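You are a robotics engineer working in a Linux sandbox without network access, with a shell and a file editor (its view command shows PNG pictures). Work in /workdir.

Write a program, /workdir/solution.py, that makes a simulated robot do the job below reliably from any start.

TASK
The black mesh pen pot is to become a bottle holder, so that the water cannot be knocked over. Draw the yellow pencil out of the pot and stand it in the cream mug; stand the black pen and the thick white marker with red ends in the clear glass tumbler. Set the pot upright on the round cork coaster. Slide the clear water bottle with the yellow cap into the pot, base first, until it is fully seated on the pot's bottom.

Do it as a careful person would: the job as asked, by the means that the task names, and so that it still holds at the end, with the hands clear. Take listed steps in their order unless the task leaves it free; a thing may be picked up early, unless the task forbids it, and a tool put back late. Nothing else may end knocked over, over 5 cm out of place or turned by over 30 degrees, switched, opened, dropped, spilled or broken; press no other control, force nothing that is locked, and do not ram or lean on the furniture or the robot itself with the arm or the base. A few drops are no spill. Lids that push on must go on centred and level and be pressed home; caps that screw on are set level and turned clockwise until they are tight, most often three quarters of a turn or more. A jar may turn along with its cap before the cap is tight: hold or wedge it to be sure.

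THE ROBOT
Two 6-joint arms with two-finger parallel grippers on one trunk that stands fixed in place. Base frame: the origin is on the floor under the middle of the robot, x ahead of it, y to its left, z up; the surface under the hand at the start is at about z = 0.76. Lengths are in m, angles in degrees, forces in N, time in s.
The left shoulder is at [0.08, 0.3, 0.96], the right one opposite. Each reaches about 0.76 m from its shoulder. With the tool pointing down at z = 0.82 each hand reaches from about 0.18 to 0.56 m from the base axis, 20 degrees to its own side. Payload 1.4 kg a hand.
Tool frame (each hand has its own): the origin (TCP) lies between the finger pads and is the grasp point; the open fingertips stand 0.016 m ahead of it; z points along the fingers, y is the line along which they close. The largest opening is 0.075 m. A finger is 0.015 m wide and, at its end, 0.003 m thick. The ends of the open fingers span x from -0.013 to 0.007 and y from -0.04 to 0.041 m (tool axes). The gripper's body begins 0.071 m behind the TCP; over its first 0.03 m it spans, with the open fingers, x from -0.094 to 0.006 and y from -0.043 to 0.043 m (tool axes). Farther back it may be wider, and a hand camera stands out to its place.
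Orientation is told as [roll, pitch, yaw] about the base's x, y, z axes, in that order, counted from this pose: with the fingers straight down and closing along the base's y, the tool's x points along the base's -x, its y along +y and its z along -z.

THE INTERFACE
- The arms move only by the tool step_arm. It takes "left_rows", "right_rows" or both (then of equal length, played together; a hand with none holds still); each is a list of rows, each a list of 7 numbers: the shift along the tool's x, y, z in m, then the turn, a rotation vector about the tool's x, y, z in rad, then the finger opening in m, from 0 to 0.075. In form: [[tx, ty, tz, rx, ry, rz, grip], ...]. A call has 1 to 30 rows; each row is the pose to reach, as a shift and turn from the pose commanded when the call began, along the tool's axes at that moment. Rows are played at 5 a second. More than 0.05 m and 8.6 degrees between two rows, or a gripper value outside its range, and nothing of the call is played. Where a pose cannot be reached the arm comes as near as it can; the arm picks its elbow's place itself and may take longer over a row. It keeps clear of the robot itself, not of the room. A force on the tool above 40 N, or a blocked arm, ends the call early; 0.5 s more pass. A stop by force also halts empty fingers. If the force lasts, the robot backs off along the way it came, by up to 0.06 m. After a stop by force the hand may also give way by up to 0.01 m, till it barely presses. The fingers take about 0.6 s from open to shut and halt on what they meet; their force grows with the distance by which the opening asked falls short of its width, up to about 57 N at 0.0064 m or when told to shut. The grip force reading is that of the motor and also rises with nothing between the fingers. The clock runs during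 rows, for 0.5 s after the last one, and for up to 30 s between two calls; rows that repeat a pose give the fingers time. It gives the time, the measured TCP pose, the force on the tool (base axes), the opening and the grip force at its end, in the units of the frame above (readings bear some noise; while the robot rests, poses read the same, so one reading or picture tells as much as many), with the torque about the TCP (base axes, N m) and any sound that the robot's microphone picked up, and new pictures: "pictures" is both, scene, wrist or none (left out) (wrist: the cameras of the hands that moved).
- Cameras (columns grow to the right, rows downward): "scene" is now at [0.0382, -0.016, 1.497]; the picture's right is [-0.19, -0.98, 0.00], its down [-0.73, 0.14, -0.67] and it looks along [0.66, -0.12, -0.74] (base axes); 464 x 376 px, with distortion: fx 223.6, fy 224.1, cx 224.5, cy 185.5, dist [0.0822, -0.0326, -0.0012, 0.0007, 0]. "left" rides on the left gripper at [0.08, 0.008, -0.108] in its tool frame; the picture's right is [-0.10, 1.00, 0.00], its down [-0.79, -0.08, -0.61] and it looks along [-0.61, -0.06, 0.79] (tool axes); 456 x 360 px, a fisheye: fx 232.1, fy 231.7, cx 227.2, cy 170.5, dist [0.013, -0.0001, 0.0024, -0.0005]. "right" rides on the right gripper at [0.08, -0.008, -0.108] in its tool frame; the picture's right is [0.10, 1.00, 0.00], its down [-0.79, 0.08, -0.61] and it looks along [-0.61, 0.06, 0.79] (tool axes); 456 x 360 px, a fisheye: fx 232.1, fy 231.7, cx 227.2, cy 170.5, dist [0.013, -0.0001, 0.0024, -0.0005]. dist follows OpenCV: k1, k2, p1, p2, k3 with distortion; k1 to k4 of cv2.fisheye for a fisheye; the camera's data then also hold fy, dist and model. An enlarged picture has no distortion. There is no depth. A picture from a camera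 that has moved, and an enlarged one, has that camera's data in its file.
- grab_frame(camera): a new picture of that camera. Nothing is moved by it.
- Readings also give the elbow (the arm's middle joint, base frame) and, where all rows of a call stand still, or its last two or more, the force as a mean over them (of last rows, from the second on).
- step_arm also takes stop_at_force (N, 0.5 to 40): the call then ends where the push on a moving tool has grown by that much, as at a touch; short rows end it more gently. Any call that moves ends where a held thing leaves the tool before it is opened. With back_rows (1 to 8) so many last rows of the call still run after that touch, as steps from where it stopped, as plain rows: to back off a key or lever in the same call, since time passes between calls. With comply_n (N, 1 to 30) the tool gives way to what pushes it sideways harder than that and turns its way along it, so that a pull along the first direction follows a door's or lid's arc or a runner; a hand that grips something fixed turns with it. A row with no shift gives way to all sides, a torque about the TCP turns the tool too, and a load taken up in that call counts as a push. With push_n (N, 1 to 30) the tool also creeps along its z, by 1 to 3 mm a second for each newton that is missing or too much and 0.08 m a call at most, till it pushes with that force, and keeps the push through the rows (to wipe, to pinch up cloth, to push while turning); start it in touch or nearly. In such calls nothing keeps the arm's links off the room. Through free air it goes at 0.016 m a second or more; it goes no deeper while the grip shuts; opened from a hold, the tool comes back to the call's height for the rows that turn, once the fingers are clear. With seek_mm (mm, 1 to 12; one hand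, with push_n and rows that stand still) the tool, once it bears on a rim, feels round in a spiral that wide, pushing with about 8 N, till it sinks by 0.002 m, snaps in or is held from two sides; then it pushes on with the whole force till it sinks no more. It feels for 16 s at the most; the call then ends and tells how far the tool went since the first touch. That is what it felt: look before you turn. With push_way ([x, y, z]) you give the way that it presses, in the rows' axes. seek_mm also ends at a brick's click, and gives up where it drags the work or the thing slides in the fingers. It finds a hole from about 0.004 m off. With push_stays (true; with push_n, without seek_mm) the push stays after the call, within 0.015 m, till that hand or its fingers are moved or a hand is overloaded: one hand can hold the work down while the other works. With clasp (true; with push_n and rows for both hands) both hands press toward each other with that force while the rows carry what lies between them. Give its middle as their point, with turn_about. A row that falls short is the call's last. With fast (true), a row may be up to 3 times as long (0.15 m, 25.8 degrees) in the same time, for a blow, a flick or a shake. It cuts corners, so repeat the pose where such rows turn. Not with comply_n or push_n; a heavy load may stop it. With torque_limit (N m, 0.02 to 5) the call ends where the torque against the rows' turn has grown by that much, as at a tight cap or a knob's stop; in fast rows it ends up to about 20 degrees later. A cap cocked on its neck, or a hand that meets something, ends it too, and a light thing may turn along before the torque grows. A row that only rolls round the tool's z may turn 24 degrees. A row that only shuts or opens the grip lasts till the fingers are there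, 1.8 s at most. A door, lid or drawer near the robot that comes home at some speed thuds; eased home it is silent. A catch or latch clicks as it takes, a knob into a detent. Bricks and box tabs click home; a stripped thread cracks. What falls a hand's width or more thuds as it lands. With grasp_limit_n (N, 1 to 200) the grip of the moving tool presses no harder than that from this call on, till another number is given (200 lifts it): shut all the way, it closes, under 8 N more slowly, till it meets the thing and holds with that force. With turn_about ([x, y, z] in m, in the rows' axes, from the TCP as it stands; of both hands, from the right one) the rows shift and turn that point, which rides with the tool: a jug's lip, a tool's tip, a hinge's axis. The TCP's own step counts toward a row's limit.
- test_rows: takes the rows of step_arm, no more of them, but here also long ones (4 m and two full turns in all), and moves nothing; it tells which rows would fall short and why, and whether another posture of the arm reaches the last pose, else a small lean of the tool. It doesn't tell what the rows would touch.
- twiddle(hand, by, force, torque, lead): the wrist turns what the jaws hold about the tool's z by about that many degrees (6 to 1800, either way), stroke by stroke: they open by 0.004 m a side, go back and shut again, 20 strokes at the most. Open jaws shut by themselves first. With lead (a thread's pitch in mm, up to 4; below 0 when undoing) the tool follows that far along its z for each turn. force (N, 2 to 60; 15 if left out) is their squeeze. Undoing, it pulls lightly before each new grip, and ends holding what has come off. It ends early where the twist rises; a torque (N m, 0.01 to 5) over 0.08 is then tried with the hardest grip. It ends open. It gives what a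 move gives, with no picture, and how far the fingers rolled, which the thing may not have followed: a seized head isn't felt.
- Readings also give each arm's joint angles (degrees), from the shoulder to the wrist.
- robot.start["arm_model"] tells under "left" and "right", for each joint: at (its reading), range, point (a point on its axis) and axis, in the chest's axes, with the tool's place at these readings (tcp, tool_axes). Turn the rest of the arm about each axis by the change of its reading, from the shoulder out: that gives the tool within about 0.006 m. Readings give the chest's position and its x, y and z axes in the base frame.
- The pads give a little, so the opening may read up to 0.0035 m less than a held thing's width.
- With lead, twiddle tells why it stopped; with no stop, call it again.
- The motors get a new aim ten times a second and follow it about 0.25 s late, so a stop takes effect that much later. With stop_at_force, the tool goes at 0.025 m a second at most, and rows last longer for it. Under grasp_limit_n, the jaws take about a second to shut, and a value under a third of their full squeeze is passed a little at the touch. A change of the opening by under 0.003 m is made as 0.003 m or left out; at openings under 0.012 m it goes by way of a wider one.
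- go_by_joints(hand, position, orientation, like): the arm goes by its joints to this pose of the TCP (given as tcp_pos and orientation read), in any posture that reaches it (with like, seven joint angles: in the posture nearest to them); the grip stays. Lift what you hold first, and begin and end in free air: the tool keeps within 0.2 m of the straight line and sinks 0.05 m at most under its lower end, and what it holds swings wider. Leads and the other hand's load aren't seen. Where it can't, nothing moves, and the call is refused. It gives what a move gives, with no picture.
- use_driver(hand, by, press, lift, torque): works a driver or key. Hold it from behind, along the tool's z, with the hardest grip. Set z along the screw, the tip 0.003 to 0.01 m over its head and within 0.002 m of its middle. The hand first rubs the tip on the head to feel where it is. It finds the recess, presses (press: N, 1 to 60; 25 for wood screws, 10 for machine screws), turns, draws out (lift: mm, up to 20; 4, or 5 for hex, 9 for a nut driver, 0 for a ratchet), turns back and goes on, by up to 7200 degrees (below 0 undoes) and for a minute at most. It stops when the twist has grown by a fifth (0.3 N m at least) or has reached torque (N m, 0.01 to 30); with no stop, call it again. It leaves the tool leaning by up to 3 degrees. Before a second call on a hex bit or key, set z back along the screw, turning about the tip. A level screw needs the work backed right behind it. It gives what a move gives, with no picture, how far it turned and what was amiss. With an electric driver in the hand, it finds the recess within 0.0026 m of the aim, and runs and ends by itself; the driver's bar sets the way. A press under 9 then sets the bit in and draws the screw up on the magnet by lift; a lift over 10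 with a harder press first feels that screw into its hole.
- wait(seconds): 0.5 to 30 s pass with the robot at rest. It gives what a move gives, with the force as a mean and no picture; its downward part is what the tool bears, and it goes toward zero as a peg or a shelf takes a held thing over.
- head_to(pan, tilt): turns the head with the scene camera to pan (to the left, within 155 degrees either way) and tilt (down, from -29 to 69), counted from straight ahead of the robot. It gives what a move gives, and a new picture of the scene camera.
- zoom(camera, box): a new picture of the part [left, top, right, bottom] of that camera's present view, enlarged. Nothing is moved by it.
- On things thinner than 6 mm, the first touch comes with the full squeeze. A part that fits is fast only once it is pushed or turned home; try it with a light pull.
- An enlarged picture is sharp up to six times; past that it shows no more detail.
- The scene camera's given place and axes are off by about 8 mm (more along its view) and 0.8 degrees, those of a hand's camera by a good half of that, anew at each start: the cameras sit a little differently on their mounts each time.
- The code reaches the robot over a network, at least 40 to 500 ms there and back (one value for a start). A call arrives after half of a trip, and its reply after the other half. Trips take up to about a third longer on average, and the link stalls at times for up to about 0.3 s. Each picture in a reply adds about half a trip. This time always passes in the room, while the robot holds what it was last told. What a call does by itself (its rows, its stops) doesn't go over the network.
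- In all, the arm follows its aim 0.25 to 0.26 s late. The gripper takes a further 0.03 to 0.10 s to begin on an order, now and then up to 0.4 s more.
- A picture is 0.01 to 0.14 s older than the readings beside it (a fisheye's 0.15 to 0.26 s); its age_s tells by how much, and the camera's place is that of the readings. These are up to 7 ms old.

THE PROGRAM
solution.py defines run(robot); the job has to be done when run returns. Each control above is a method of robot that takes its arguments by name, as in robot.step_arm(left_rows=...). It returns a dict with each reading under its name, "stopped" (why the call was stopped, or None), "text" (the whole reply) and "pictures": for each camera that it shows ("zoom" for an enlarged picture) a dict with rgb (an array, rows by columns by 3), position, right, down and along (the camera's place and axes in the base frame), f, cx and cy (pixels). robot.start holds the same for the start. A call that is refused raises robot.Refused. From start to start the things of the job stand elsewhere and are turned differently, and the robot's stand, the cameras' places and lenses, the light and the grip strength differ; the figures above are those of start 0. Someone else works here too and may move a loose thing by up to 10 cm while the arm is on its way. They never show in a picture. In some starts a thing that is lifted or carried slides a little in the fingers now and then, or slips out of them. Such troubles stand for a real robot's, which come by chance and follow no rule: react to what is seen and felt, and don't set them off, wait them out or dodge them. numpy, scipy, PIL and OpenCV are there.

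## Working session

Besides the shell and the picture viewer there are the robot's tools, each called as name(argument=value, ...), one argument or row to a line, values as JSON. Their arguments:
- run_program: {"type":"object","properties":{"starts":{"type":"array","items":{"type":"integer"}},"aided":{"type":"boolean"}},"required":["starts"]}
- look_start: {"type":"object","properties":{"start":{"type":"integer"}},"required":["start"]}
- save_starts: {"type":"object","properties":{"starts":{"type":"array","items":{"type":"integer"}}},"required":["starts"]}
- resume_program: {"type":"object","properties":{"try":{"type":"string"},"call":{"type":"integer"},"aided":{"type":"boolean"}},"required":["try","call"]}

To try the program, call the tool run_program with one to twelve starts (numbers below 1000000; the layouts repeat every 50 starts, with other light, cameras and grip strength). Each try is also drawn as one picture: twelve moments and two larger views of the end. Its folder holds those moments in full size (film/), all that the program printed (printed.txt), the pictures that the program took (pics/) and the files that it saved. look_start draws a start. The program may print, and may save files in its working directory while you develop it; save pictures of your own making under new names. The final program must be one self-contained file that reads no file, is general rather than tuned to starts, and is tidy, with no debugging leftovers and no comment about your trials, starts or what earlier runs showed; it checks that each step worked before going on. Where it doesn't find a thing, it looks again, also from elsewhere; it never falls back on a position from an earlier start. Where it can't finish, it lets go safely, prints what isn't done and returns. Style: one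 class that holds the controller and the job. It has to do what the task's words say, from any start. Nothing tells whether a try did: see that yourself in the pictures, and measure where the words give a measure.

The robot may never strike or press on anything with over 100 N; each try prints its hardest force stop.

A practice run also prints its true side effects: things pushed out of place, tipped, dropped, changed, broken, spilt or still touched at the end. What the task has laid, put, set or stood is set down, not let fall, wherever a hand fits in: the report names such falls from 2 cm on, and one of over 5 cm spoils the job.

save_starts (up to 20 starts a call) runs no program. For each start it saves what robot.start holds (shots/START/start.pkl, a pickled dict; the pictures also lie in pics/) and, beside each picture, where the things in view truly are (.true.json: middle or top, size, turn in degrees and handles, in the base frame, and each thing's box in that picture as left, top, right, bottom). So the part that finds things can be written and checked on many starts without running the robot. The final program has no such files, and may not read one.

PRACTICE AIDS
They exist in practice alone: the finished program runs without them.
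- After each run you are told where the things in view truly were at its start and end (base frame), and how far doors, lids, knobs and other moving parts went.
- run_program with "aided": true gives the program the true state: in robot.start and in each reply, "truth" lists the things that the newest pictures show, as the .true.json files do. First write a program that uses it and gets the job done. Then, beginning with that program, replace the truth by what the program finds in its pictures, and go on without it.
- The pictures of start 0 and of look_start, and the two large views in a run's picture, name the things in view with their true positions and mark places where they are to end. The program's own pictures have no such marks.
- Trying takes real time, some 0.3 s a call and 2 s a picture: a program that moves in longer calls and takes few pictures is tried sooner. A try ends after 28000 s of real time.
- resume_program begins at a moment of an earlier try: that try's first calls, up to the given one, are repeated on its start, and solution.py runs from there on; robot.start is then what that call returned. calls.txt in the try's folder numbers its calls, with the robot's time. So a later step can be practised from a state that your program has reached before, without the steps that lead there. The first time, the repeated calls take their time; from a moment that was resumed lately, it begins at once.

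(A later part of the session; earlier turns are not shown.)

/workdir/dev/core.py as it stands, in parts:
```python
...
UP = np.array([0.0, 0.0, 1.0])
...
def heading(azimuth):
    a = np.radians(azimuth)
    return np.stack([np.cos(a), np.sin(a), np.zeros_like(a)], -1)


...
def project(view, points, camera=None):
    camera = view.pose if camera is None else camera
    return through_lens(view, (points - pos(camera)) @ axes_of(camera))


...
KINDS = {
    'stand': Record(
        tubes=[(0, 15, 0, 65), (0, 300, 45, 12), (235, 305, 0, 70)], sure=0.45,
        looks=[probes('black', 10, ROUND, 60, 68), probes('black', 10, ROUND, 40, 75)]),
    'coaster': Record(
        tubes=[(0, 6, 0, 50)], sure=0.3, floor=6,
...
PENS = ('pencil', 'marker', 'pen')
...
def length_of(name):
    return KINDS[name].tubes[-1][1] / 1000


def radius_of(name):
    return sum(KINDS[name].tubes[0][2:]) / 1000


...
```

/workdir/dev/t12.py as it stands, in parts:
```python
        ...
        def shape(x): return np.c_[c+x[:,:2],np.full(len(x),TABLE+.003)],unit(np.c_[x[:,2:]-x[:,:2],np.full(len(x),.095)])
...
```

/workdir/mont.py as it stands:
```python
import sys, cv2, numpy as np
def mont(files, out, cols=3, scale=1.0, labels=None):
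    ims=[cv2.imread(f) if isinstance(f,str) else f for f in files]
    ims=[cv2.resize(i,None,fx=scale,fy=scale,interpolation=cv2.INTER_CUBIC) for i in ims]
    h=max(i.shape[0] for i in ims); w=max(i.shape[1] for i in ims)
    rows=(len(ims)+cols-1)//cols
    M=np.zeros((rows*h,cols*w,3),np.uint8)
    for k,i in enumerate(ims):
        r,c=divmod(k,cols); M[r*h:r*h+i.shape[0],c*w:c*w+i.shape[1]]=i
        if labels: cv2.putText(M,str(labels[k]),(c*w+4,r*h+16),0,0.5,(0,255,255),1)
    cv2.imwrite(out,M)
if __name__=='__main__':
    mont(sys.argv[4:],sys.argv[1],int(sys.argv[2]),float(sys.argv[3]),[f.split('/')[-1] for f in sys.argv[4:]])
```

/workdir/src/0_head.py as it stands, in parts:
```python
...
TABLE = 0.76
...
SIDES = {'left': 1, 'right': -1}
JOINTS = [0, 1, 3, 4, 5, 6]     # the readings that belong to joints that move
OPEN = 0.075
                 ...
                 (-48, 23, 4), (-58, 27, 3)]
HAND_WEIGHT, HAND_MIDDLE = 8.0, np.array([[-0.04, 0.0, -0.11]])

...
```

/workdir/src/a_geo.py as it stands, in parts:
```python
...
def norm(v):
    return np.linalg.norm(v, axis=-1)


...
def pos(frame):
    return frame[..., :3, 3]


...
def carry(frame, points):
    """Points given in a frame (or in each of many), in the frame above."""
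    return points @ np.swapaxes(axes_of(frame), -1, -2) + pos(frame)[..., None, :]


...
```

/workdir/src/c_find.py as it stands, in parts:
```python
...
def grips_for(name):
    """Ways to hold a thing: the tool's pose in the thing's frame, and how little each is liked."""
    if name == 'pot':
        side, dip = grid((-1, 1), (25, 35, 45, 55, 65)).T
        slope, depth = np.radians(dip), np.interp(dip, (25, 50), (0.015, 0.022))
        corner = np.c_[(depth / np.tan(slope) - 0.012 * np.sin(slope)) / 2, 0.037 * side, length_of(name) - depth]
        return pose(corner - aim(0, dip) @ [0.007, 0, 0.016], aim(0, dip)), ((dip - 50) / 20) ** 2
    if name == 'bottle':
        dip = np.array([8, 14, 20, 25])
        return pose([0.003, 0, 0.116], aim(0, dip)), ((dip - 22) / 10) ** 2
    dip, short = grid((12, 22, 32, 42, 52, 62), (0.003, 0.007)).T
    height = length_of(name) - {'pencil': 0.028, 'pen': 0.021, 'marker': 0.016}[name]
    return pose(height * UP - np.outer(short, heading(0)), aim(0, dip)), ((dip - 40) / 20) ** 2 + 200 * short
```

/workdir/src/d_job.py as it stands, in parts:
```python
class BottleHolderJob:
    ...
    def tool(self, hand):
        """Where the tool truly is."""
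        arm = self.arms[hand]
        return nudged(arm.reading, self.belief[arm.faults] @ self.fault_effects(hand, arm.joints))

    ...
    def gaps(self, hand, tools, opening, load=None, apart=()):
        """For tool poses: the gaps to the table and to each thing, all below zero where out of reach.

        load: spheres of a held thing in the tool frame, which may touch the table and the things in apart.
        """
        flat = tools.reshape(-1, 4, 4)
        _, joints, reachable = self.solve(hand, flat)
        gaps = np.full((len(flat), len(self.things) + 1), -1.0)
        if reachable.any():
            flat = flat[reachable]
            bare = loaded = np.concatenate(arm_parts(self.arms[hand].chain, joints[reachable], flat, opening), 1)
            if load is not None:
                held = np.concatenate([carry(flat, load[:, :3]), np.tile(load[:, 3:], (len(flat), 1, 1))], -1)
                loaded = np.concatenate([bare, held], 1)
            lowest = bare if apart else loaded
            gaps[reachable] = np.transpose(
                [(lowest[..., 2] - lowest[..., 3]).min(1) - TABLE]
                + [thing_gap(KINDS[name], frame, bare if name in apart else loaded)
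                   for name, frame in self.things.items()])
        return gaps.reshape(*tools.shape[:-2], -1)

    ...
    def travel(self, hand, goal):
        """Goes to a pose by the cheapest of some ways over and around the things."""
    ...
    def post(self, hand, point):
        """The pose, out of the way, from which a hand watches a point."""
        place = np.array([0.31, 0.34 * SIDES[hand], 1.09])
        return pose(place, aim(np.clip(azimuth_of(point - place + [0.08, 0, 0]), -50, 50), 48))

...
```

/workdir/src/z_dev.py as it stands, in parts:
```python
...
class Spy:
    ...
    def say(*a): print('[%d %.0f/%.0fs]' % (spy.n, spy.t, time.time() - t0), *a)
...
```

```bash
            raise RuntimeError(f'the {name} does not stay in place')
        start = self.stand_off(name, plan.tool)
        halfway = nudged(start, 0.4 * step_between(start, plan.tool))
        self.follow(hand, [start, halfway], 0.008)
        self.settle(hand, halfway)
        self.follow(hand, [plan.tool], 0.006)
        self.settle(hand, plan.tool, 0.002)
        self.set_fingers(hand, 0.0, 40 if name == 'bottle' else 25)
        frame = self.things.pop(name)
        arm.in_hand = np.linalg.inv(self.tool(hand)) @ frame
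        if name != 'pot':
            arm.in_hand[1, 3] -= np.linalg.inv(plan.grips[plan.grip])[1, 3] * 0 + (arm.in_hand @ [0, 0, plan.grips[plan.grip][2, 3], 1])[1]
        arm.held = name
        self.follow(hand, [shifted(plan.tool, self.depth_in(source) * UP)], 0.01)
        self.check_grip(hand)

    def check_grip(self, hand):
        arm = self.arms[hand]
        if not -0.005 < arm.gap - KINDS[arm.held].width / 1000 < 0.006:
            name, arm.held = arm.held, None
            raise RuntimeError(f'the {name} is not in the fingers')

    def plan_place(self, hand, holder):
        arm = self.arms[hand]
        tools, _, cost = self.placings(hand, arm.held, holder, np.linalg.inv(arm.in_hand)[None])
        if len(cost):
            change = step_between(self.tool(hand), shifted(tools, self.depth_in(holder) * UP))
            cost += 3 * norm(change[:, 3:]) + 30 * norm(change[:, :3])
        if cost.min(initial=1e5) > 1e3:
            raise RuntimeError(f'no room to bring the {arm.held} to the {holder}')
        return tools[cost.argmin()]

    def place(self, hand, holder):
        arm, name, rise = self.arms[hand], self.arms[hand].held, self.depth_in(holder) * UP
        other, = set(SIDES) - {hand}
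        self.travel(other, self.post(other, pos(self.things[holder])))
        goal = self.plan_place(hand, holder)
        for _ in range(5):
            above = shifted(goal, rise)
            self.travel(hand, above)
            self.settle(hand, above, 0.003)
            self.check_grip(hand)
            views = self.check_round(pos(self.things[holder]) + (0.1 if name == 'pot' else 0.17) * UP, (holder,))
            self.find_held(hand, views)
            goal = self.plan_place(hand, holder)
            change = step_between(above, shifted(goal, rise))
            if norm(change[:3]) < 0.012 and norm(change[3:]) < 0.2:
                break
        else:
            raise RuntimeError(f'the {name} could not be lined up with the {holder}')
        entry = shifted(goal, rise - 0.01 * UP)
        self.follow(hand, [shifted(goal, rise), entry], 0.006)
        self.settle(hand, entry)
        self.follow(hand, [shifted(goal, 0.01 * UP)], 0.007)
        self.settle(hand, shifted(goal, 0.01 * UP), 0.002)
        self.follow(hand, [shifted(goal, -0.001 * UP)], 0.003)
        self.set_fingers(hand, self.opening_for(name))
        self.things[name], arm.held = self.tool(hand) @ arm.in_hand, None
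        self.follow(hand, [self.stand_off(name, goal)], 0.008)

    def is_done(self, name, holder):
        if self.holder_of(name) != holder:
            return False
        return name in PENS or norm((pos(self.things[name]) - pos(self.things[holder]))[:2]) < 0.012

    def undone(self):
        steps = [{name: holder for name, holder in step.items() if not self.is_done(name, holder)} for step in STEPS]
        return [step for step in steps if step]

    def do(self, step):
        missing = [name for name in (*step, *step.values()) if name not in self.things]
        if missing:
            raise RuntimeError(f'the {missing[0]} was not found')
        plans = [self.plan_pick(name, holder, SIDES) for name, holder in step.items()]
        plan = min(plans, key=lambda plan: plan.cost)
        if plan.cost > 1e3:
            raise RuntimeError(f'no way to move the {plan.name}')
        self.pick(plan)
        self.place(plan.hand, step[plan.name])

    def run(self):
        self.calibrate()
        for _ in range(8):
            self.take_stock()
            if not self.undone():
                print('The job is done.')
                return
            self.do(self.undone()[0])


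def run(robot):
    BottleHolderJob(robot).run()
E
cat >> src/0_head.py <<'E'
# Poses of the left hand (x, y, z, azimuth, dip) that show its camera the table; the right hand mirrors them.
CALIBRATION_POSES = [(0.40, 0.32, 1.06, 0, 72), (0.42, 0.14, 1.08, -5, 45), (0.55, 0.26, 1.08, -25, 38),
                     (0.30, 0.36, 1.08, 5, 60)]
E
cat > src/z_dev.py <<'E'


# ---- development logging
import pickle, time, traceback
np.set_printoptions(precision=1, suppress=True, linewidth=220)
TRUE_NAMES = {'pen pot': 'pot', 'marker pen': 'marker', 'water bottle': 'bottle'}
def mmdeg(s): return np.r_[s[:3] * 1000, np.degrees(s[3:])]
class Spy:
    def __init__(s, r): s.r = r; s.start = r.start; s.Refused = r.Refused; s.n = 0; s.truth = {}; s.t = 0; s.note(r.start); s.calls = []
    def note(s, rep):
        s.t = rep.get('t', s.t)
        for a in rep.get('truth') or []:
            n = TRUE_NAMES.get(a['name'], a['name'])
            if n in KINDS and 'size' in a:
                if n in s.truth and n not in getattr(s, 'busy', ()) and norm(np.subtract(a['centre'], s.truth[n]['centre'])) > 0.006:
                    print('   TRUE move', n, np.subtract(a['centre'], s.truth[n]['centre']) * 1000, 'tilt', a['tilt'], 'call', s.n)
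                s.truth[n] = a
    def __getattr__(s, k):
        def f(**kw):
            rep = getattr(s.r, k)(**kw); s.n += 1; s.note(rep)
            s.calls.append((k, kw, {a: b for a, b in rep.items() if a not in ('pictures', 'truth')}))
            if k == 'step_arm' and ('short' in rep['text'] or rep['stopped'] or 'sound' in rep['text'].lower() or 'heard' in rep['text'].lower()): print('   TEXT', s.n, ' '.join(l for l in rep['text'].split('\n') if not l.startswith(('left_', 'right_', 'chest', 'head')))[:400])
            return rep
        return f
def run(robot):
    spy = Spy(robot); job = BottleHolderJob(spy); log = []; t0 = time.time()
    def wrap(name, after):
        g = getattr(job, name)
        def f(*a, **k):
            r = g(*a, **k); after(r, *a); return r
        setattr(job, name, f)
    def say(*a): print('[%d %.0f/%.0fs]' % (spy.n, spy.t, time.time() - t0), *a)
    def desc(F): return '%s tilt %.0f' % ((pos(F) - TABLE * UP) * 1000, tilt_of(axes_of(F)[:, 2]))
    def tdesc(T): return '%s az %.0f dip %.0f' % (pos(T) * 1000, azimuth_of(axes_of(T)[:, 2]), tilt_of(axes_of(T)[:, 2]) - 90)
    def keep(tag, name, views, extra=None):
        log.append(Record(tag=tag, name=name, call=spy.n, things=dict(job.things), truth=dict(spy.truth), extra=extra, views=[id(v) for v in views]))
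        for v in views: store[id(v)] = v
    store = {}; last = {}
    g_learn = job.learn
    def learn(h, v, reach):
        a = job.tool(h); ok = g_learn(h, v, reach); say('  learn', h, ok, mmdeg(step_between(a, job.tool(h)))); return ok
    job.learn = learn
    wrap('find_standing', lambda r, n, V, s: (say('  stand', n, desc(r[0]), 'q %.2f' % r[1], len(V)), keep('standing', n, V, r)))
    wrap('find_inside', lambda r, n, h, V: (say('  inside', n, h, desc(r[0]), 'q %.2f' % r[1], len(V)), keep('inside', n, V, (r, h))))
    g_held = job.find_held
    def held(h, V):
        arm = job.arms[h]; a = arm.in_hand; r = g_held(h, V); say('  held', arm.held, 'q %.2f' % r, 'change', mmdeg(step_between(a, arm.in_hand)), desc(job.tool(h) @ arm.in_hand)); keep('held', arm.held, V, (job.tool(h), a, arm.in_hand)); return r
    job.find_held = held
    wrap('plan_grasp', lambda r, *a: say(' plan', r.name, r.hand, 'cost %.1f' % r.cost, tdesc(r.tool)))
    wrap('plan_place', lambda r, *a: say(' plan place', a, tdesc(r)))
    wrap('settle', lambda r, h, goal, *a: say('  settle', mmdeg(step_between(goal, job.tool(h))), 'lead', mmdeg(job.arms[h].lead)))
    def fingers(r, h, o, *a):
        say(' fingers', h, o, 'gap', job.arms[h].gap)
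    wrap('set_fingers', fingers)
    g_pick = job.pick
    def pick(plan): spy.busy = (plan.name,); say('PICK', plan.name, plan.hand); g_pick(plan); say('LIFTED gap', job.arms[plan.hand].gap)
    job.pick = pick
    def stock(r): spy.busy = (); say('STOCK', job.undone())
    wrap('take_stock', stock)
    g_play = job.play; moves = []
    def play(h, c, **k):
        arm = job.arms[h]
        try: g_play(h, c, **k)
        finally: moves.append((h, c[-1], arm.reading, arm.joints, arm.held, arm.gap, spy.n))
    job.play = play
    try: job.run()
    except Exception: traceback.print_exc(file=__import__('sys').stdout)
    say('END')
    for v in store.values(): v.tones = None
    pickle.dump(dict(log=log, views=store, moves=moves, calls=spy.calls, start={k: v for k, v in robot.start.items() if k != 'pictures'}, desk=job.desk and job.desk.view, belief=job.belief, mounts={h: getattr(a, 'mount', None) for h, a in job.arms.items()}), open('log.pkl', 'wb'))
E
cat > build.sh <<'E'
#!/bin/bash
cd /workdir
cat src/0_head.py src/a_geo.py src/b_cam.py src/c_find.py src/d_job.py > dev/core.py
if [ "$1" = final ]; then cp dev/core.py solution.py; else cat dev/core.py src/z_dev.py > solution.py; fi
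python3 -c "import ast;ast.parse(open('solution.py').read())"; wc -l dev/core.py
E
chmod +x build.sh; ./build.sh
cat > dev/t14.py <<'E'
import sys,pickle,time,glob,json; sys.path[:0]=['dev','.']
from core import *
np.set_printoptions(precision=3,suppress=True,linewidth=200)
TN={'pen pot':'pot','marker pen':'marker','water bottle':'bottle'}
def tdesc(T): return '%s az %.0f dip %.0f' % (pos(T), azimuth_of(axes_of(T)[:, 2]), tilt_of(axes_of(T)[:, 2]) - 90)
def load(k):
    st=pickle.load(open(f'shots/{k}/start.pkl','rb')); job=BottleHolderJob(Record(start=st)); T={}
    for f in glob.glob(f'shots/{k}/pics/*.true.json'):
        j=json.load(open(f)); j=j if isinstance(j,list) else j.get('things',j)
        for t in j: T[TN.get(t['name'],t['name'])]=t
    for n in STANDING[1:]:
        c=np.array(T[n]['centre']); c[2]=TABLE
        if n=='mug': c-=0.019*heading(T[n]['yaw'])
        job.things[n]=pose(c)
    job.things['stand']=pose([0.8,0.04,TABLE])
    for n in PENS:
        c=np.array(T[n]['centre']); a=unit(UP+(0.1 if n=='pencil' else 0.02)*unit((c-pos(job.things['pot']))*[1,1,0])); job.things[n]=upright(c-a*length_of(n)/2,a)
    return job
if __name__=='__main__':
  for k in map(int,sys.argv[1:]):
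    job=load(k); print('start',k)
    while job.undone():
        step=job.undone()[0]; t0=time.time()
        plans=[job.plan_pick(n,h,SIDES) for n,h in step.items()]; p=min(plans,key=lambda p:p.cost)
        arm=job.arms[p.hand]; arm.in_hand=np.linalg.inv(p.tool)@job.things.pop(p.name); arm.held=p.name
        try: g=job.plan_place(p.hand,step[p.name])
        except RuntimeError as e: print(e,p.cost); break
        job.things[p.name]=g@arm.in_hand; arm.held=None
        print(' ',p.name,p.hand,[round(float(q.cost),1) for q in plans],tdesc(p.tool),'->',tdesc(g),'%.1fs'%(time.time()-t0))
E
python3 dev/t14.py 0 1 2
```

```text
1188 dev/core.py
start 0
  pencil right [1.0] [0.425 0.023 0.906] az 26 dip 37 -> [0.478 0.152 0.915] az 31 dip 38 3.0s
  marker right [7.3, 6.2] [0.469 0.044 0.882] az 64 dip 22 -> [0.617 0.156 0.895] az 63 dip 13 4.0s
  pen left [13.6] [0.459 0.027 0.885] az -40 dip 33 -> [0.656 0.2   0.898] az -5 dip 38 2.1s
  pot right [1.0] [0.477 0.024 0.854] az 40 dip 45 -> [ 0.647 -0.069  0.86 ] az 8 dip 45 0.4s
  bottle right [8.6] [ 0.527 -0.266  0.876] az 8 dip 8 -> [ 0.645 -0.031  0.885] az 24 dip 8 0.2s
start 1
  pencil left [0.9] [0.494 0.102 0.907] az -20 dip 45 -> [0.462 0.292 0.915] az 0 dip 43 2.8s
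  marker right [10.4, 3.9] [0.449 0.087 0.882] az 48 dip 22 -> [0.657 0.103 0.895] az 42 dip 16 3.6s
  pen left [13.5] [0.462 0.11  0.885] az -25 dip 41 -> [0.656 0.163 0.898] az -8 dip 41 1.8s
  pot right [1.0] [0.49  0.051 0.854] az 40 dip 45 -> [ 0.614 -0.061  0.86 ] az 8 dip 45 0.4s
  bottle left [8.6] [ 0.588 -0.178  0.876] az -40 dip 8 -> [ 0.612 -0.025  0.885] az -24 dip 8 0.2s
start 2
  pencil left [1.7] [0.489 0.107 0.906] az -54 dip 47 -> [0.608 0.29  0.915] az 0 dip 43 1.8s
  marker left [4.1, 4.0] [0.515 0.067 0.882] az -15 dip 32 -> [0.683 0.127 0.895] az -21 dip 29 3.3s
  pen right [14.2] [0.492 0.07  0.885] az 40 dip 21 -> [0.683 0.066 0.897] az 35 dip 17 1.6s
  pot right [1.1] [0.545 0.054 0.854] az 40 dip 45 -> [ 0.617 -0.166  0.86 ] az -0 dip 45 0.4s
  bottle right [8.6] [ 0.487 -0.292  0.876] az 0 dip 8 -> [ 0.62  -0.128  0.885] az 16 dip 8 0.2s
```

```bash
cd /workdir; python3 - <<'E'
s=open('src/d_job.py').read()
s=s.replace("""            arm.in_hand[1, 3] -= np.linalg.inv(plan.grips[plan.grip])[1, 3] * 0 + (arm.in_hand @ [0, 0, plan.grips[plan.grip][2, 3], 1])[1]
""","""            arm.in_hand[1, 3] -= (arm.in_hand @ [0, 0, pos(plan.grips[plan.grip])[2], 1])[1]
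""")
s=s.replace("""            gaps[reachable] = np.transpose(
                [(lowest[..., 2] - lowest[..., 3]).min(1) - TABLE]
""","""            partner = carry(self.tool(OTHER[hand]), PARTNER_MIDDLES)
            room = np.minimum(lowest[..., 2] - TABLE, norm(lowest[..., None, :3] - partner).min(-1) - 0.1)
            gaps[reachable] = np.transpose(
                [(room - lowest[..., 3]).min(1)]
""")
s=s.replace("the gaps to the table and to each thing, all below zero where out of reach.","the gap to the table or the other hand, and to each thing; -1 where out of reach.")
s=s.replace("""        other, = set(SIDES) - {hand}
        self.travel(other, self.post(other, pos(self.things[name])))""","""        self.travel(OTHER[hand], self.post(OTHER[hand], pos(self.things[name])))""")
s=s.replace("""        other, = set(SIDES) - {hand}
        self.travel(other, self.post(other, pos(self.things[holder])))""","""        self.travel(OTHER[hand], self.post(OTHER[hand], pos(self.things[holder])))""")
open('src/d_job.py','w').write(s)
s=open('src/0_head.py').read()
s=s.replace("JOINTS =","OTHER = {'left': 'right', 'right': 'left'}\nJOINTS =")
s=s.replace("HAND_WEIGHT,","PARTNER_MIDDLES = np.array([[-0.01, 0.0, -0.07], [-0.06, 0.0, -0.2]])    # of spheres that hold the other hand\nHAND_WEIGHT,")
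open('src/0_head.py','w').write(s)
s=open('src/c_find.py').read()
s=s.replace("((dip - 22) / 10) ** 2","((dip - 22) / 4) ** 2")
open('src/c_find.py','w').write(s)
E
./build.sh; python3 dev/t14.py 3
```

```text
1190 dev/core.py
start 3
  pencil right [1.4] [ 0.423 -0.059  0.907] az 53 dip 41 -> [0.451 0.158 0.915] az 38 dip 37 3.2s
  marker left [7.3, 3.5] [ 0.41  -0.009  0.882] az -41 dip 32 -> [0.581 0.119 0.896] az 4 dip 39 5.6s
  pen left [13.6] [ 0.43  -0.022  0.885] az -41 dip 43 -> [0.54  0.079 0.897] az -17 dip 38 2.9s
  pot right [1.2] [0.379 0.002 0.853] az 40 dip 55 -> [ 0.547 -0.136  0.859] az -0 dip 55 0.5s
  bottle right [10.1] [ 0.395 -0.224  0.876] az 24 dip 20 -> [ 0.551 -0.173  0.885] az 8 dip 20 0.2s
```

run_program(
  starts=[0,1,2],
  aided=true,
)

```text
start 0: the program ran to its end; ended at 2 s after 1 calls; force stops 0; side effects: none; picture: runs/007_start0/film.png
truly, at the start (base frame, m): pencil middle [0.432, 0.029, 0.849], turned 48.0 degrees; mug middle [0.497, 0.199, 0.807], turned 33.0 degrees; marker pen middle [0.469, 0.047, 0.831], turned -86.0 degrees; tumbler middle [0.637, 0.178, 0.806], turned -93.0 degrees; pen middle [0.461, 0.026, 0.835], turned 103.0 degrees; pen pot middle [0.453, 0.053, 0.809], turned 168.0 degrees; coaster middle [0.642, -0.032, 0.763], turned 167.0 degrees; water bottle middle [0.524, -0.266, 0.866], turned 167.0 degrees; lid middle [0.524, -0.266, 0.97], turned 167.0 degrees; backtick key middle [0.49, -0.571, 0.792], slid to -0.0 (shut 0.0, open 0.004); escape key middle [0.514, -0.566, 0.795], slid to -0.0 (shut 0.0, open 0.004); tab key middle [0.473, -0.58, 0.79], slid to -0.0 (shut 0.0, open 0.004); control key middle [0.417, -0.589, 0.785], slid to -0.0 (shut 0.0, open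 0.004); caps lock key middle [0.455, -0.586, 0.788], slid to -0.0 (shut 0.0, open 0.004); shift key middle [0.437, -0.595, 0.787], slid to -0.0 (shut 0.0, open 0.004); one key middle [0.494, -0.59, 0.792], slid to -0.0 (shut 0.0, open 0.004)
truly, at the end (base frame, m): pencil middle [0.432, 0.029, 0.849], turned 48.0 degrees; mug middle [0.497, 0.199, 0.807], turned 33.0 degrees; marker pen middle [0.469, 0.047, 0.831], turned -86.0 degrees; tumbler middle [0.637, 0.178, 0.806], turned -93.0 degrees; pen middle [0.461, 0.026, 0.835], turned 103.0 degrees; pen pot middle [0.453, 0.053, 0.809], turned 168.0 degrees; coaster middle [0.642, -0.032, 0.763], turned 167.0 degrees; water bottle middle [0.524, -0.266, 0.866], turned 167.0 degrees; lid middle [0.524, -0.266, 0.97], turned 167.0 degrees; backtick key middle [0.49, -0.571, 0.792], slid to -0.0 (shut 0.0, open 0.004); escape key middle [0.514, -0.566, 0.795], slid to -0.0 (shut 0.0, open 0.004); tab key middle [0.473, -0.58, 0.79], slid to -0.0 (shut 0.0, open 0.004); control key middle [0.417, -0.589, 0.785], slid to -0.0 (shut 0.0, open 0.004); caps lock key middle [0.455, -0.586, 0.788], slid to -0.0 (shut 0.0, open 0.004); shift key middle [0.437, -0.595, 0.787], slid to -0.0 (shut 0.0, open 0.004); one key middle [0.494, -0.59, 0.792], slid to -0.0 (shut 0.0, open 0.004)
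truly, parts that move: backtick key slides from 0 (shut) to 4 (open) mm: -0 at the start, -0 to -0 on the way, -0 at the end; escape key slides from 0 (shut) to 4 (open) mm: -0 at the start, -0 to -0 on the way, -0 at the end; tab key slides from 0 (shut) to 4 (open) mm: -0 at the start, -0 to -0 on the way, -0 at the end; control key slides from 0 (shut) to 4 (open) mm: -0 at the start, -0 to -0 on the way, -0 at the end; caps lock key slides from 0 (shut) to 4 (open) mm: -0 at the start, -0 to -0 on the way, -0 at the end; shift key slides from 0 (shut) to 4 (open) mm: -0 at the start, -0 to -0 on the way, -0 at the end; one key slides from 0 (shut) to 4 (open) mm: -0 at the start, -0 to -0 on the way, -0 at the end
Traceback (most recent call last):
  File "solution.py", line 1256, in run
    try: job.run()
         ~~~~~~~^^
  File "solution.py", line 1180, in run
    self.calibrate()
    ~~~~~~~~~~~~~~^^
  File "solution.py", line 934, in calibrate
    self.follow(hand, [pose([min(pos(self.arms[hand].reading)[0], 0.44), 0.3 * side, 1.02], aim(0, 75))])
    ~~~~~~~~~~~^^^^^^^^^^^^^^^^^^^^^^^^^^^^^^^^^^^^^^^^^^^^^^^^^^^^^^^^^^^^^^^^^^^^^^^^^^^^^^^^^^^^^^^^^^
  File "solution.py", line 734, in follow
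    self.play(hand, np.array(commands[1:]))
    ~~~~~~~~~^^^^^^^^^^^^^^^^^^^^^^^^^^^^^^
  File "solution.py", line 1253, in play
    try: g_play(h, c, **k)
         ~~~~~~^^^^^^^^^^^
  File "solution.py", line 722, in play
    reply = self.robot.step_arm(**{f'{hand}_rows': rows.tolist()}, **options)
  File "solution.py", line 1210, in f
    rep = getattr(s.r, k)(**kw); s.n += 1; s.note(rep)
                                           ~~~~~~^^^^^
  File "solution.py", line 1205, in note
    if n in s.truth and n not in getattr(s, 'busy', ()) and norm(np.subtract(a['centre'], s.truth[n]['centre'])) > 0.006:
                        ^^^^^^^^^^^^^^^^^^^^^^^^^^^^^^^
TypeError: argument of type 'function' is not iterable
[1 2/2s] END

start 1: the program ran to its end; ended at 2 s after 1 calls; force stops 0; side effects: none; picture: runs/007_start1/film.png
truly, at the start (base frame, m): pencil middle [0.492, 0.098, 0.849], turned -145.0 degrees; mug middle [0.458, 0.309, 0.807], turned -110.0 degrees; marker pen middle [0.452, 0.089, 0.831], turned 80.0 degrees; tumbler middle [0.659, 0.132, 0.806], turned 33.0 degrees; pen middle [0.465, 0.108, 0.835], turned -90.0 degrees; pen pot middle [0.466, 0.08, 0.809], turned -26.0 degrees; coaster middle [0.609, -0.024, 0.763], turned -102.0 degrees; water bottle middle [0.586, -0.176, 0.866], turned -36.0 degrees; lid middle [0.586, -0.176, 0.97], turned -36.0 degrees; backtick key middle [0.49, -0.521, 0.792], slid to -0.0 (shut 0.0, open 0.004); tab key middle [0.473, -0.53, 0.79], slid to -0.0 (shut 0.0, open 0.004); control key middle [0.417, -0.539, 0.785], slid to -0.0 (shut 0.0, open 0.004); escape key middle [0.514, -0.516, 0.795], slid to -0.0 (shut 0.0, open 0.004); caps lock key middle [0.455, -0.536, 0.788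], slid to -0.0 (shut 0.0, open 0.004); shift key middle [0.437, -0.545, 0.787], slid to -0.0 (shut 0.0, open 0.004); one key middle [0.494, -0.54, 0.792], slid to -0.0 (shut 0.0, open 0.004)
truly, at the end (base frame, m): pencil middle [0.492, 0.098, 0.849], turned -145.0 degrees; mug middle [0.458, 0.309, 0.807], turned -110.0 degrees; marker pen middle [0.452, 0.089, 0.831], turned 80.0 degrees; tumbler middle [0.659, 0.132, 0.806], turned 33.0 degrees; pen middle [0.465, 0.108, 0.835], turned -90.0 degrees; pen pot middle [0.466, 0.08, 0.809], turned -26.0 degrees; coaster middle [0.609, -0.024, 0.763], turned -102.0 degrees; water bottle middle [0.586, -0.176, 0.866], turned -36.0 degrees; lid middle [0.586, -0.176, 0.97], turned -36.0 degrees; backtick key middle [0.49, -0.521, 0.792], slid to -0.0 (shut 0.0, open 0.004); tab key middle [0.473, -0.53, 0.79], slid to -0.0 (shut 0.0, open 0.004); control key middle [0.417, -0.539, 0.785], slid to -0.0 (shut 0.0, open 0.004); escape key middle [0.514, -0.516, 0.795], slid to -0.0 (shut 0.0, open 0.004); caps lock key middle [0.455, -0.536, 0.788], slid to -0.0 (shut 0.0, open 0.004); shift key middle [0.437, -0.545, 0.787], slid to -0.0 (shut 0.0, open 0.004); one key middle [0.494, -0.54, 0.792], slid to -0.0 (shut 0.0, open 0.004)
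truly, parts that move: backtick key slides from 0 (shut) to 4 (open) mm: -0 at the start, -0 to -0 on the way, -0 at the end; tab key slides from 0 (shut) to 4 (open) mm: -0 at the start, -0 to -0 on the way, -0 at the end; control key slides from 0 (shut) to 4 (open) mm: -0 at the start, -0 to -0 on the way, -0 at the end; escape key slides from 0 (shut) to 4 (open) mm: -0 at the start, -0 to -0 on the way, -0 at the end; caps lock key slides from 0 (shut) to 4 (open) mm: -0 at the start, -0 to -0 on the way, -0 at the end; shift key slides from 0 (shut) to 4 (open) mm: -0 at the start, -0 to -0 on the way, -0 at the end; one key slides from 0 (shut) to 4 (open) mm: -0 at the start, -0 to -0 on the way, -0 at the end
Traceback (most recent call last):
  File "solution.py", line 1256, in run
    try: job.run()
         ~~~~~~~^^
  File "solution.py", line 1180, in run
    self.calibrate()
    ~~~~~~~~~~~~~~^^
  File "solution.py", line 934, in calibrate
    self.follow(hand, [pose([min(pos(self.arms[hand].reading)[0], 0.44), 0.3 * side, 1.02], aim(0, 75))])
    ~~~~~~~~~~~^^^^^^^^^^^^^^^^^^^^^^^^^^^^^^^^^^^^^^^^^^^^^^^^^^^^^^^^^^^^^^^^^^^^^^^^^^^^^^^^^^^^^^^^^^
  File "solution.py", line 734, in follow
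    self.play(hand, np.array(commands[1:]))
    ~~~~~~~~~^^^^^^^^^^^^^^^^^^^^^^^^^^^^^^
  File "solution.py", line 1253, in play
    try: g_play(h, c, **k)
         ~~~~~~^^^^^^^^^^^
  File "solution.py", line 722, in play
    reply = self.robot.step_arm(**{f'{hand}_rows': rows.tolist()}, **options)
  File "solution.py", line 1210, in f
    rep = getattr(s.r, k)(**kw); s.n += 1; s.note(rep)
                                           ~~~~~~^^^^^
  File "solution.py", line 1205, in note
    if n in s.truth and n not in getattr(s, 'busy', ()) and norm(np.subtract(a['centre'], s.truth[n]['centre'])) > 0.006:
                        ^^^^^^^^^^^^^^^^^^^^^^^^^^^^^^^
TypeError: argument of type 'function' is not iterable
[1 2/2s] END

start 2: the program ran to its end; ended at 2 s after 1 calls; force stops 0; side effects: none; picture: runs/007_start2/film.png
truly, at the start (base frame, m): pencil middle [0.495, 0.101, 0.849], turned -34.0 degrees; mug middle [0.656, 0.307, 0.807], turned 62.0 degrees; marker pen middle [0.518, 0.067, 0.831], turned -168.0 degrees; tumbler middle [0.686, 0.099, 0.806], turned 23.0 degrees; pen middle [0.495, 0.072, 0.835], turned 21.0 degrees; pen pot middle [0.521, 0.083, 0.809], turned 86.0 degrees; coaster middle [0.617, -0.129, 0.763], turned 51.0 degrees; water bottle middle [0.484, -0.292, 0.866], turned -125.0 degrees; lid middle [0.484, -0.292, 0.97], turned -126.0 degrees; control key middle [0.467, -0.589, 0.785], slid to -0.0 (shut 0.0, open 0.004); shift key middle [0.487, -0.595, 0.787], slid to -0.0 (shut 0.0, open 0.004); caps lock key middle [0.505, -0.586, 0.788], slid to -0.0 (shut 0.0, open 0.004); tab key middle [0.523, -0.58, 0.79], slid to -0.0 (shut 0.0, open 0.004); meta key middle [0.472, -0.612, 0.785], slid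 to -0.0 (shut 0.0, open 0.004); backtick key middle [0.54, -0.571, 0.792], slid to -0.0 (shut 0.0, open 0.004); escape key middle [0.564, -0.566, 0.795], slid to -0.0 (shut 0.0, open 0.004)
truly, at the end (base frame, m): pencil middle [0.495, 0.101, 0.849], turned -34.0 degrees; mug middle [0.656, 0.307, 0.807], turned 62.0 degrees; marker pen middle [0.518, 0.067, 0.831], turned -168.0 degrees; tumbler middle [0.686, 0.099, 0.806], turned 23.0 degrees; pen middle [0.495, 0.072, 0.835], turned 21.0 degrees; pen pot middle [0.521, 0.083, 0.809], turned 86.0 degrees; coaster middle [0.617, -0.129, 0.763], turned 51.0 degrees; water bottle middle [0.484, -0.292, 0.866], turned -125.0 degrees; lid middle [0.484, -0.292, 0.97], turned -126.0 degrees; control key middle [0.467, -0.589, 0.785], slid to -0.0 (shut 0.0, open 0.004); shift key middle [0.487, -0.595, 0.787], slid to -0.0 (shut 0.0, open 0.004); caps lock key middle [0.505, -0.586, 0.788], slid to -0.0 (shut 0.0, open 0.004); tab key middle [0.523, -0.58, 0.79], slid to -0.0 (shut 0.0, open 0.004); meta key middle [0.472, -0.612, 0.785], slid to -0.0 (shut 0.0, open 0.004); backtick key middle [0.54, -0.571, 0.792], slid to -0.0 (shut 0.0, open 0.004); escape key middle [0.564, -0.566, 0.795], slid to -0.0 (shut 0.0, open 0.004)
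truly, parts that move: control key slides from 0 (shut) to 4 (open) mm: -0 at the start, -0 to -0 on the way, -0 at the end; shift key slides from 0 (shut) to 4 (open) mm: -0 at the start, -0 to -0 on the way, -0 at the end; caps lock key slides from 0 (shut) to 4 (open) mm: -0 at the start, -0 to -0 on the way, -0 at the end; tab key slides from 0 (shut) to 4 (open) mm: -0 at the start, -0 to -0 on the way, -0 at the end; meta key slides from 0 (shut) to 4 (open) mm: -0 at the start, -0 to -0 on the way, -0 at the end; backtick key slides from 0 (shut) to 4 (open) mm: -0 at the start, -0 to -0 on the way, -0 at the end; escape key slides from 0 (shut) to 4 (open) mm: -0 at the start, -0 to -0 on the way, -0 at the end
Traceback (most recent call last):
  File "solution.py", line 1256, in run
    try: job.run()
         ~~~~~~~^^
  File "solution.py", line 1180, in run
    self.calibrate()
    ~~~~~~~~~~~~~~^^
  File "solution.py", line 934, in calibrate
    self.follow(hand, [pose([min(pos(self.arms[hand].reading)[0], 0.44), 0.3 * side, 1.02], aim(0, 75))])
    ~~~~~~~~~~~^^^^^^^^^^^^^^^^^^^^^^^^^^^^^^^^^^^^^^^^^^^^^^^^^^^^^^^^^^^^^^^^^^^^^^^^^^^^^^^^^^^^^^^^^^
  File "solution.py", line 734, in follow
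    self.play(hand, np.array(commands[1:]))
    ~~~~~~~~~^^^^^^^^^^^^^^^^^^^^^^^^^^^^^^
  File "solution.py", line 1253, in play
    try: g_play(h, c, **k)
         ~~~~~~^^^^^^^^^^^
  File "solution.py", line 722, in play
    reply = self.robot.step_arm(**{f'{hand}_rows': rows.tolist()}, **options)
  File "solution.py", line 1210, in f
    rep = getattr(s.r, k)(**kw); s.n += 1; s.note(rep)
                                           ~~~~~~^^^^^
  File "solution.py", line 1205, in note
    if n in s.truth and n not in getattr(s, 'busy', ()) and norm(np.subtract(a['centre'], s.truth[n]['centre'])) > 0.006:
                        ^^^^^^^^^^^^^^^^^^^^^^^^^^^^^^^
TypeError: argument of type 'function' is not iterable
[1 2/2s] END
```

```bash
cd /workdir; python3 - <<'E'
s=open('src/z_dev.py').read()
s=s.replace("s.n = 0; s.truth = {};","s.n = 0; s.busy = (); s.truth = {};").replace("getattr(s, 'busy', ())","s.busy")
s=s.replace("TRUE_NAMES =","DEV = open('dev.txt', 'w')\ndef dprint(*a): print(*a, file=DEV, flush=True)\nTRUE_NAMES =",1)
s=s.replace("print('   TRUE","dprint('   TRUE").replace("print('   TEXT","dprint('   TEXT").replace("def say(*a): print(","def say(*a): dprint(")
s=s.replace("traceback.print_exc(file=__import__('sys').stdout)","dprint(traceback.format_exc()); print('EXC', traceback.format_exc().strip().split('\\n')[-1])")
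open('src/z_dev.py','w').write(s)
E
./build.sh
```

```text
1190 dev/core.py
```

run_program(
  starts=[1],
  aided=true,
)

```text
start 1: the program ran to its end; ended at 96 s after 62 calls; force stops 0; side effects: pen pot pencil2 is still touched; picture: runs/008_start1/film.png
truly, at the start (base frame, m): pencil middle [0.492, 0.098, 0.849], turned -145.0 degrees; mug middle [0.458, 0.309, 0.807], turned -110.0 degrees; marker pen middle [0.452, 0.089, 0.831], turned 80.0 degrees; tumbler middle [0.659, 0.132, 0.806], turned 33.0 degrees; pen middle [0.465, 0.108, 0.835], turned -90.0 degrees; pen pot middle [0.466, 0.08, 0.809], turned -26.0 degrees; coaster middle [0.609, -0.024, 0.763], turned -102.0 degrees; water bottle middle [0.586, -0.176, 0.866], turned -36.0 degrees; lid middle [0.586, -0.176, 0.97], turned -36.0 degrees; backtick key middle [0.49, -0.521, 0.792], slid to -0.0 (shut 0.0, open 0.004); tab key middle [0.473, -0.53, 0.79], slid to -0.0 (shut 0.0, open 0.004); control key middle [0.417, -0.539, 0.785], slid to -0.0 (shut 0.0, open 0.004); escape key middle [0.514, -0.516, 0.795], slid to -0.0 (shut 0.0, open 0.004); caps lock key middle [0.455, -0.536, 0.788], slid to -0.0 (shut 0.0, open 0.004); shift key middle [0.437, -0.545, 0.787], slid to -0.0 (shut 0.0, open 0.004); one key middle [0.494, -0.54, 0.792], slid to -0.0 (shut 0.0, open 0.004)
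truly, at the end (base frame, m): pencil middle [0.466, 0.299, 0.951], turned 91.0 degrees; mug middle [0.458, 0.309, 0.807], turned -110.0 degrees; marker pen middle [0.452, 0.089, 0.831], turned 80.0 degrees; tumbler middle [0.659, 0.132, 0.806], turned 33.0 degrees; pen middle [0.465, 0.108, 0.835], turned -90.0 degrees; pen pot middle [0.466, 0.08, 0.809], turned -26.0 degrees; coaster middle [0.609, -0.024, 0.763], turned -102.0 degrees; water bottle middle [0.586, -0.176, 0.866], turned -36.0 degrees; lid middle [0.586, -0.176, 0.97], turned -36.0 degrees; control key middle [0.417, -0.539, 0.785], slid to -0.0 (shut 0.0, open 0.004); shift key middle [0.437, -0.545, 0.787], slid to -0.0 (shut 0.0, open 0.004); caps lock key middle [0.455, -0.536, 0.788], slid to -0.0 (shut 0.0, open 0.004); tab key middle [0.473, -0.53, 0.79], slid to -0.0 (shut 0.0, open 0.004); backtick key middle [0.49, -0.521, 0.792], slid to -0.0 (shut 0.0, open 0.004); meta key middle [0.422, -0.562, 0.785], slid to -0.0 (shut 0.0, open 0.004); escape key middle [0.514, -0.516, 0.795], slid to -0.0 (shut 0.0, open 0.004)
truly, parts that move: backtick key slides from 0 (shut) to 4 (open) mm: -0 at the start, -0 to -0 on the way, -0 at the end; tab key slides from 0 (shut) to 4 (open) mm: -0 at the start, -0 to -0 on the way, -0 at the end; control key slides from 0 (shut) to 4 (open) mm: -0 at the start, -0 to -0 on the way, -0 at the end; escape key slides from 0 (shut) to 4 (open) mm: -0 at the start, -0 to -0 on the way, -0 at the end; caps lock key slides from 0 (shut) to 4 (open) mm: -0 at the start, -0 to -0 on the way, -0 at the end; shift key slides from 0 (shut) to 4 (open) mm: -0 at the start, -0 to -0 on the way, -0 at the end; one key slides from 0 (shut) to 4 (open) mm: -0 at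 the start, -0 to -0 on the way, -0 at the end; function one key slides from 0 (shut) to 4 (open) mm: -0 at the start, -0 to -0 on the way, -0 at the end
EXC RuntimeError: the mug is not where it was
```

```bash
cd /workdir; cat runs/008_start1/dev.txt | cut -c1-170 | grep -v "^ *File\|\^\^"; cat > dev/show.py <<'E'
import sys,pickle; sys.path[:0]=['dev','.']
from core import *
from mont import mont
np.set_printoptions(precision=2,suppress=True,linewidth=200)
def load(run): return pickle.load(open(f'runs/{run}/log.pkl','rb'))
def draw(v,things,size=380):
    im=np.ascontiguousarray(v.rgb[...,::-1]).copy()
    if v.hidden is not None: im[v.hidden]=im[v.hidden]*0.7+np.array([70,0,0])
    k=size/im.shape[0]; im=cv2.resize(im,None,fx=k,fy=k,interpolation=cv2.INTER_AREA)
    for n,F in things.items():
        if n in PENS: P=np.array([[0,0,0],[0,0,length_of(n)]])
        else: P=np.vstack([(t[2]+t[3])/1000*heading(np.arange(0,360,20))+t[1]/1000*UP for t in KINDS[n].tubes[::2]]+[radius_of(n)*heading(np.arange(0,360,20))]*(n=='bottle'))
        for u in (project(v,carry(F,P))+.5)*k-.5:
            if np.abs(u).max()<3000: cv2.circle(im,(int(u[0]*8),int(u[1]*8)),20 if n in PENS else 9,(255,255,0),-1,cv2.LINE_AA,3)
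    return im
if __name__=='__main__':
    L=load(sys.argv[1]); ims=[]; lab=[]
    for c in map(int,sys.argv[2:]):
        E=[e for e in L['log'] if e.call==c]; e=E[-1]; T=dict(e.things)
        for x in E:
            if x.tag=='held': T[x.name]=x.extra[0]@x.extra[2]
        if e.tag!='held': T[e.name]=e.extra[0] if e.tag=='standing' else e.extra[0][0]
        for i in e.views: ims.append(draw(L['views'][i],T,int(__import__('os').environ.get('S',380)))); lab.append(c)
    mont(ims,'view/a.png',int(__import__('os').environ.get('C',3)),1,lab)
E
```

```text
   TRUE move pen [325. 337. -70.] tilt 0 call 11
   TRUE move pen [-325. -337.   70.] tilt 91 call 12
   TRUE move pen [325. 337. -70.] tilt 0 call 12
   TRUE move pen [-325. -337.   70.] tilt 91 call 13
[25 27/53s]   learn left True [-1.3  1.1  2.1  0.8 -1.2 -0.2]
[25 27/54s]   learn right True [-1.8  2.2 -4.1  1.1  2.8 -0.7]
[25 27/55s]   learn left True [-2.6  1.2  0.6  0.5 -0.1  0.3]
[25 27/55s]   learn right True [-0.5 -0.3  1.4 -0.4  0.  -0.1]
[25 27/56s]   learn left True [-0.7  0.7  1.7  0.2 -0.2  0.2]
[25 27/56s]   learn right True [-1.2 -0.8 -1.   0.  -0.2 -0. ]
[25 27/57s]   learn left True [ 0.1 -0.3 -0.7  0.   0.3  0.1]
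[25 27/57s]   learn right True [-0.6 -0.9  2.2 -0.2 -0.  -0.1]
[31 27/72s]   stand stand [803.8  88.3   0. ] tilt 0 q 1.79 1
[31 27/72s]   stand coaster [610.  -22.5   0. ] tilt 0 q 2.67 1
[31 27/73s]   stand mug [465.  327.5   0. ] tilt 0 q 1.92 1
[31 27/74s]   stand pot [465.  80.   0.] tilt 0 q 1.88 1
[31 27/75s]   stand bottle [ 588.4 -175.7    0. ] tilt 0 q 1.97 1
[31 27/75s]   stand tumbler [660.  132.5   0. ] tilt 0 q 2.51 1
[32 27/81s]   learn left True [-0.4  0.8 -0.3 -0.2 -0.   0.1]
[34 27/88s]   learn right True [ 0.6 -0.7  0.2  0.1  0.  -0. ]
[35 27/91s]   inside pencil pot [483.5  93.9   3.8] tilt 7 q 2.56 3
[35 27/91s]   inside pencil mug [459.6 319.7   9.9] tilt 14 q 0.21 3
[35 27/91s]   inside pencil tumbler [674.2 159.2  15.6] tilt 37 q 0.21 3
[35 27/92s]   inside marker pot [454.2  91.3   3.9] tilt 0 q 2.19 3
[35 27/92s]   inside marker mug [438.6 318.8  10.7] tilt 24 q 0.29 3
[35 27/92s]   inside marker tumbler [674.6 147.8  14.9] tilt 18 q 0.21 3
[35 27/92s]   inside pen pot [461.9  98.7   7.5] tilt 7 q 1.11 3
[35 27/92s]   inside pen mug [493.5 343.   12.3] tilt 36 q 0.65 3
[35 27/93s]   inside pen tumbler [628.8 143.4  13.5] tilt 32 q 0.16 3
[35 27/93s] STOCK [{'pencil': 'mug'}, {'pen': 'tumbler', 'marker': 'tumbler'}, {'pot': 'coaster'}, {'bottle': 'pot'}]
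[35 27/95s]  plan pencil left cost 0.9 [496.  104.2 907. ] az -21 dip 47
[35 27/96s]  plan pencil right cost 2.5 [495.8  97.1 907.5] az 67 dip 38
[35 27/96s] PICK pencil left
[37 57/107s]  fingers left 0.03 gap 0.0301
[39 62/112s]   settle [-0.1  0.1  0.2 -0.2 -0.1  0.1] lead [ 3.6 -0.9  0.5 -0.1 -0.5 -0. ]
[40 62/115s]   learn left True [ 0.4 -0.1  0.5  0.3 -0.1  0. ]
[42 62/120s]   learn right True [-0.1 -0.7  0.5 -0.1  0.   0.1]
[44 62/124s]   stand pot [465.3  81.    0. ] tilt 0 q 1.68 3
[44 62/124s]   inside pencil pot [483.1  92.7   4.1] tilt 7 q 2.09 3
[44 62/125s]   inside marker pot [451.3  90.8   3.5] tilt 1 q 2.11 3
[44 62/125s]   inside pen pot [486.  107.7   1.9] tilt 10 q 1.09 3
[44 62/125s]  plan pencil left cost 1.0 [495.8 104.  907.1] az -22 dip 47
[49 74/134s]   settle [ 0.2 -0.  -1.6 -0.1  0.2  0. ] lead [-2.   2.4 -3.5  0.1  0.6  0.4]
[52 79/139s]   settle [-0.3  0.  -1.4 -0.1 -0.   0.1] lead [ 1.4  0.8 -3.4  0.1  0.   0.2]
[53 82/143s]  fingers left 0.0 gap 0.0062
[54 85/150s] LIFTED gap 0.0059
[55 86/153s]  plan place ('left', 'mug') [463.  292.5 914.6] az -8 dip 44
[57 92/163s]   settle [ 0.6 -0.3 -0.7  0.1 -0.  -0.2] lead [-0.4  0.1  2.5  0.  -0.7 -0.3]
[58 92/166s]   learn left True [-0.2 -1.2  0.1 -0.1  0.1 -0.1]
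[62 92/175s]   stand mug [465.6 326.7   0. ] tilt 0 q 0.98 3
Traceback (most recent call last):
RuntimeError: the mug is not where it was

[62 92/175s] END
```

```bash
cd /workdir; python3 dev/show.py 008_start1 35 44 62
```

```text
(no output)
```

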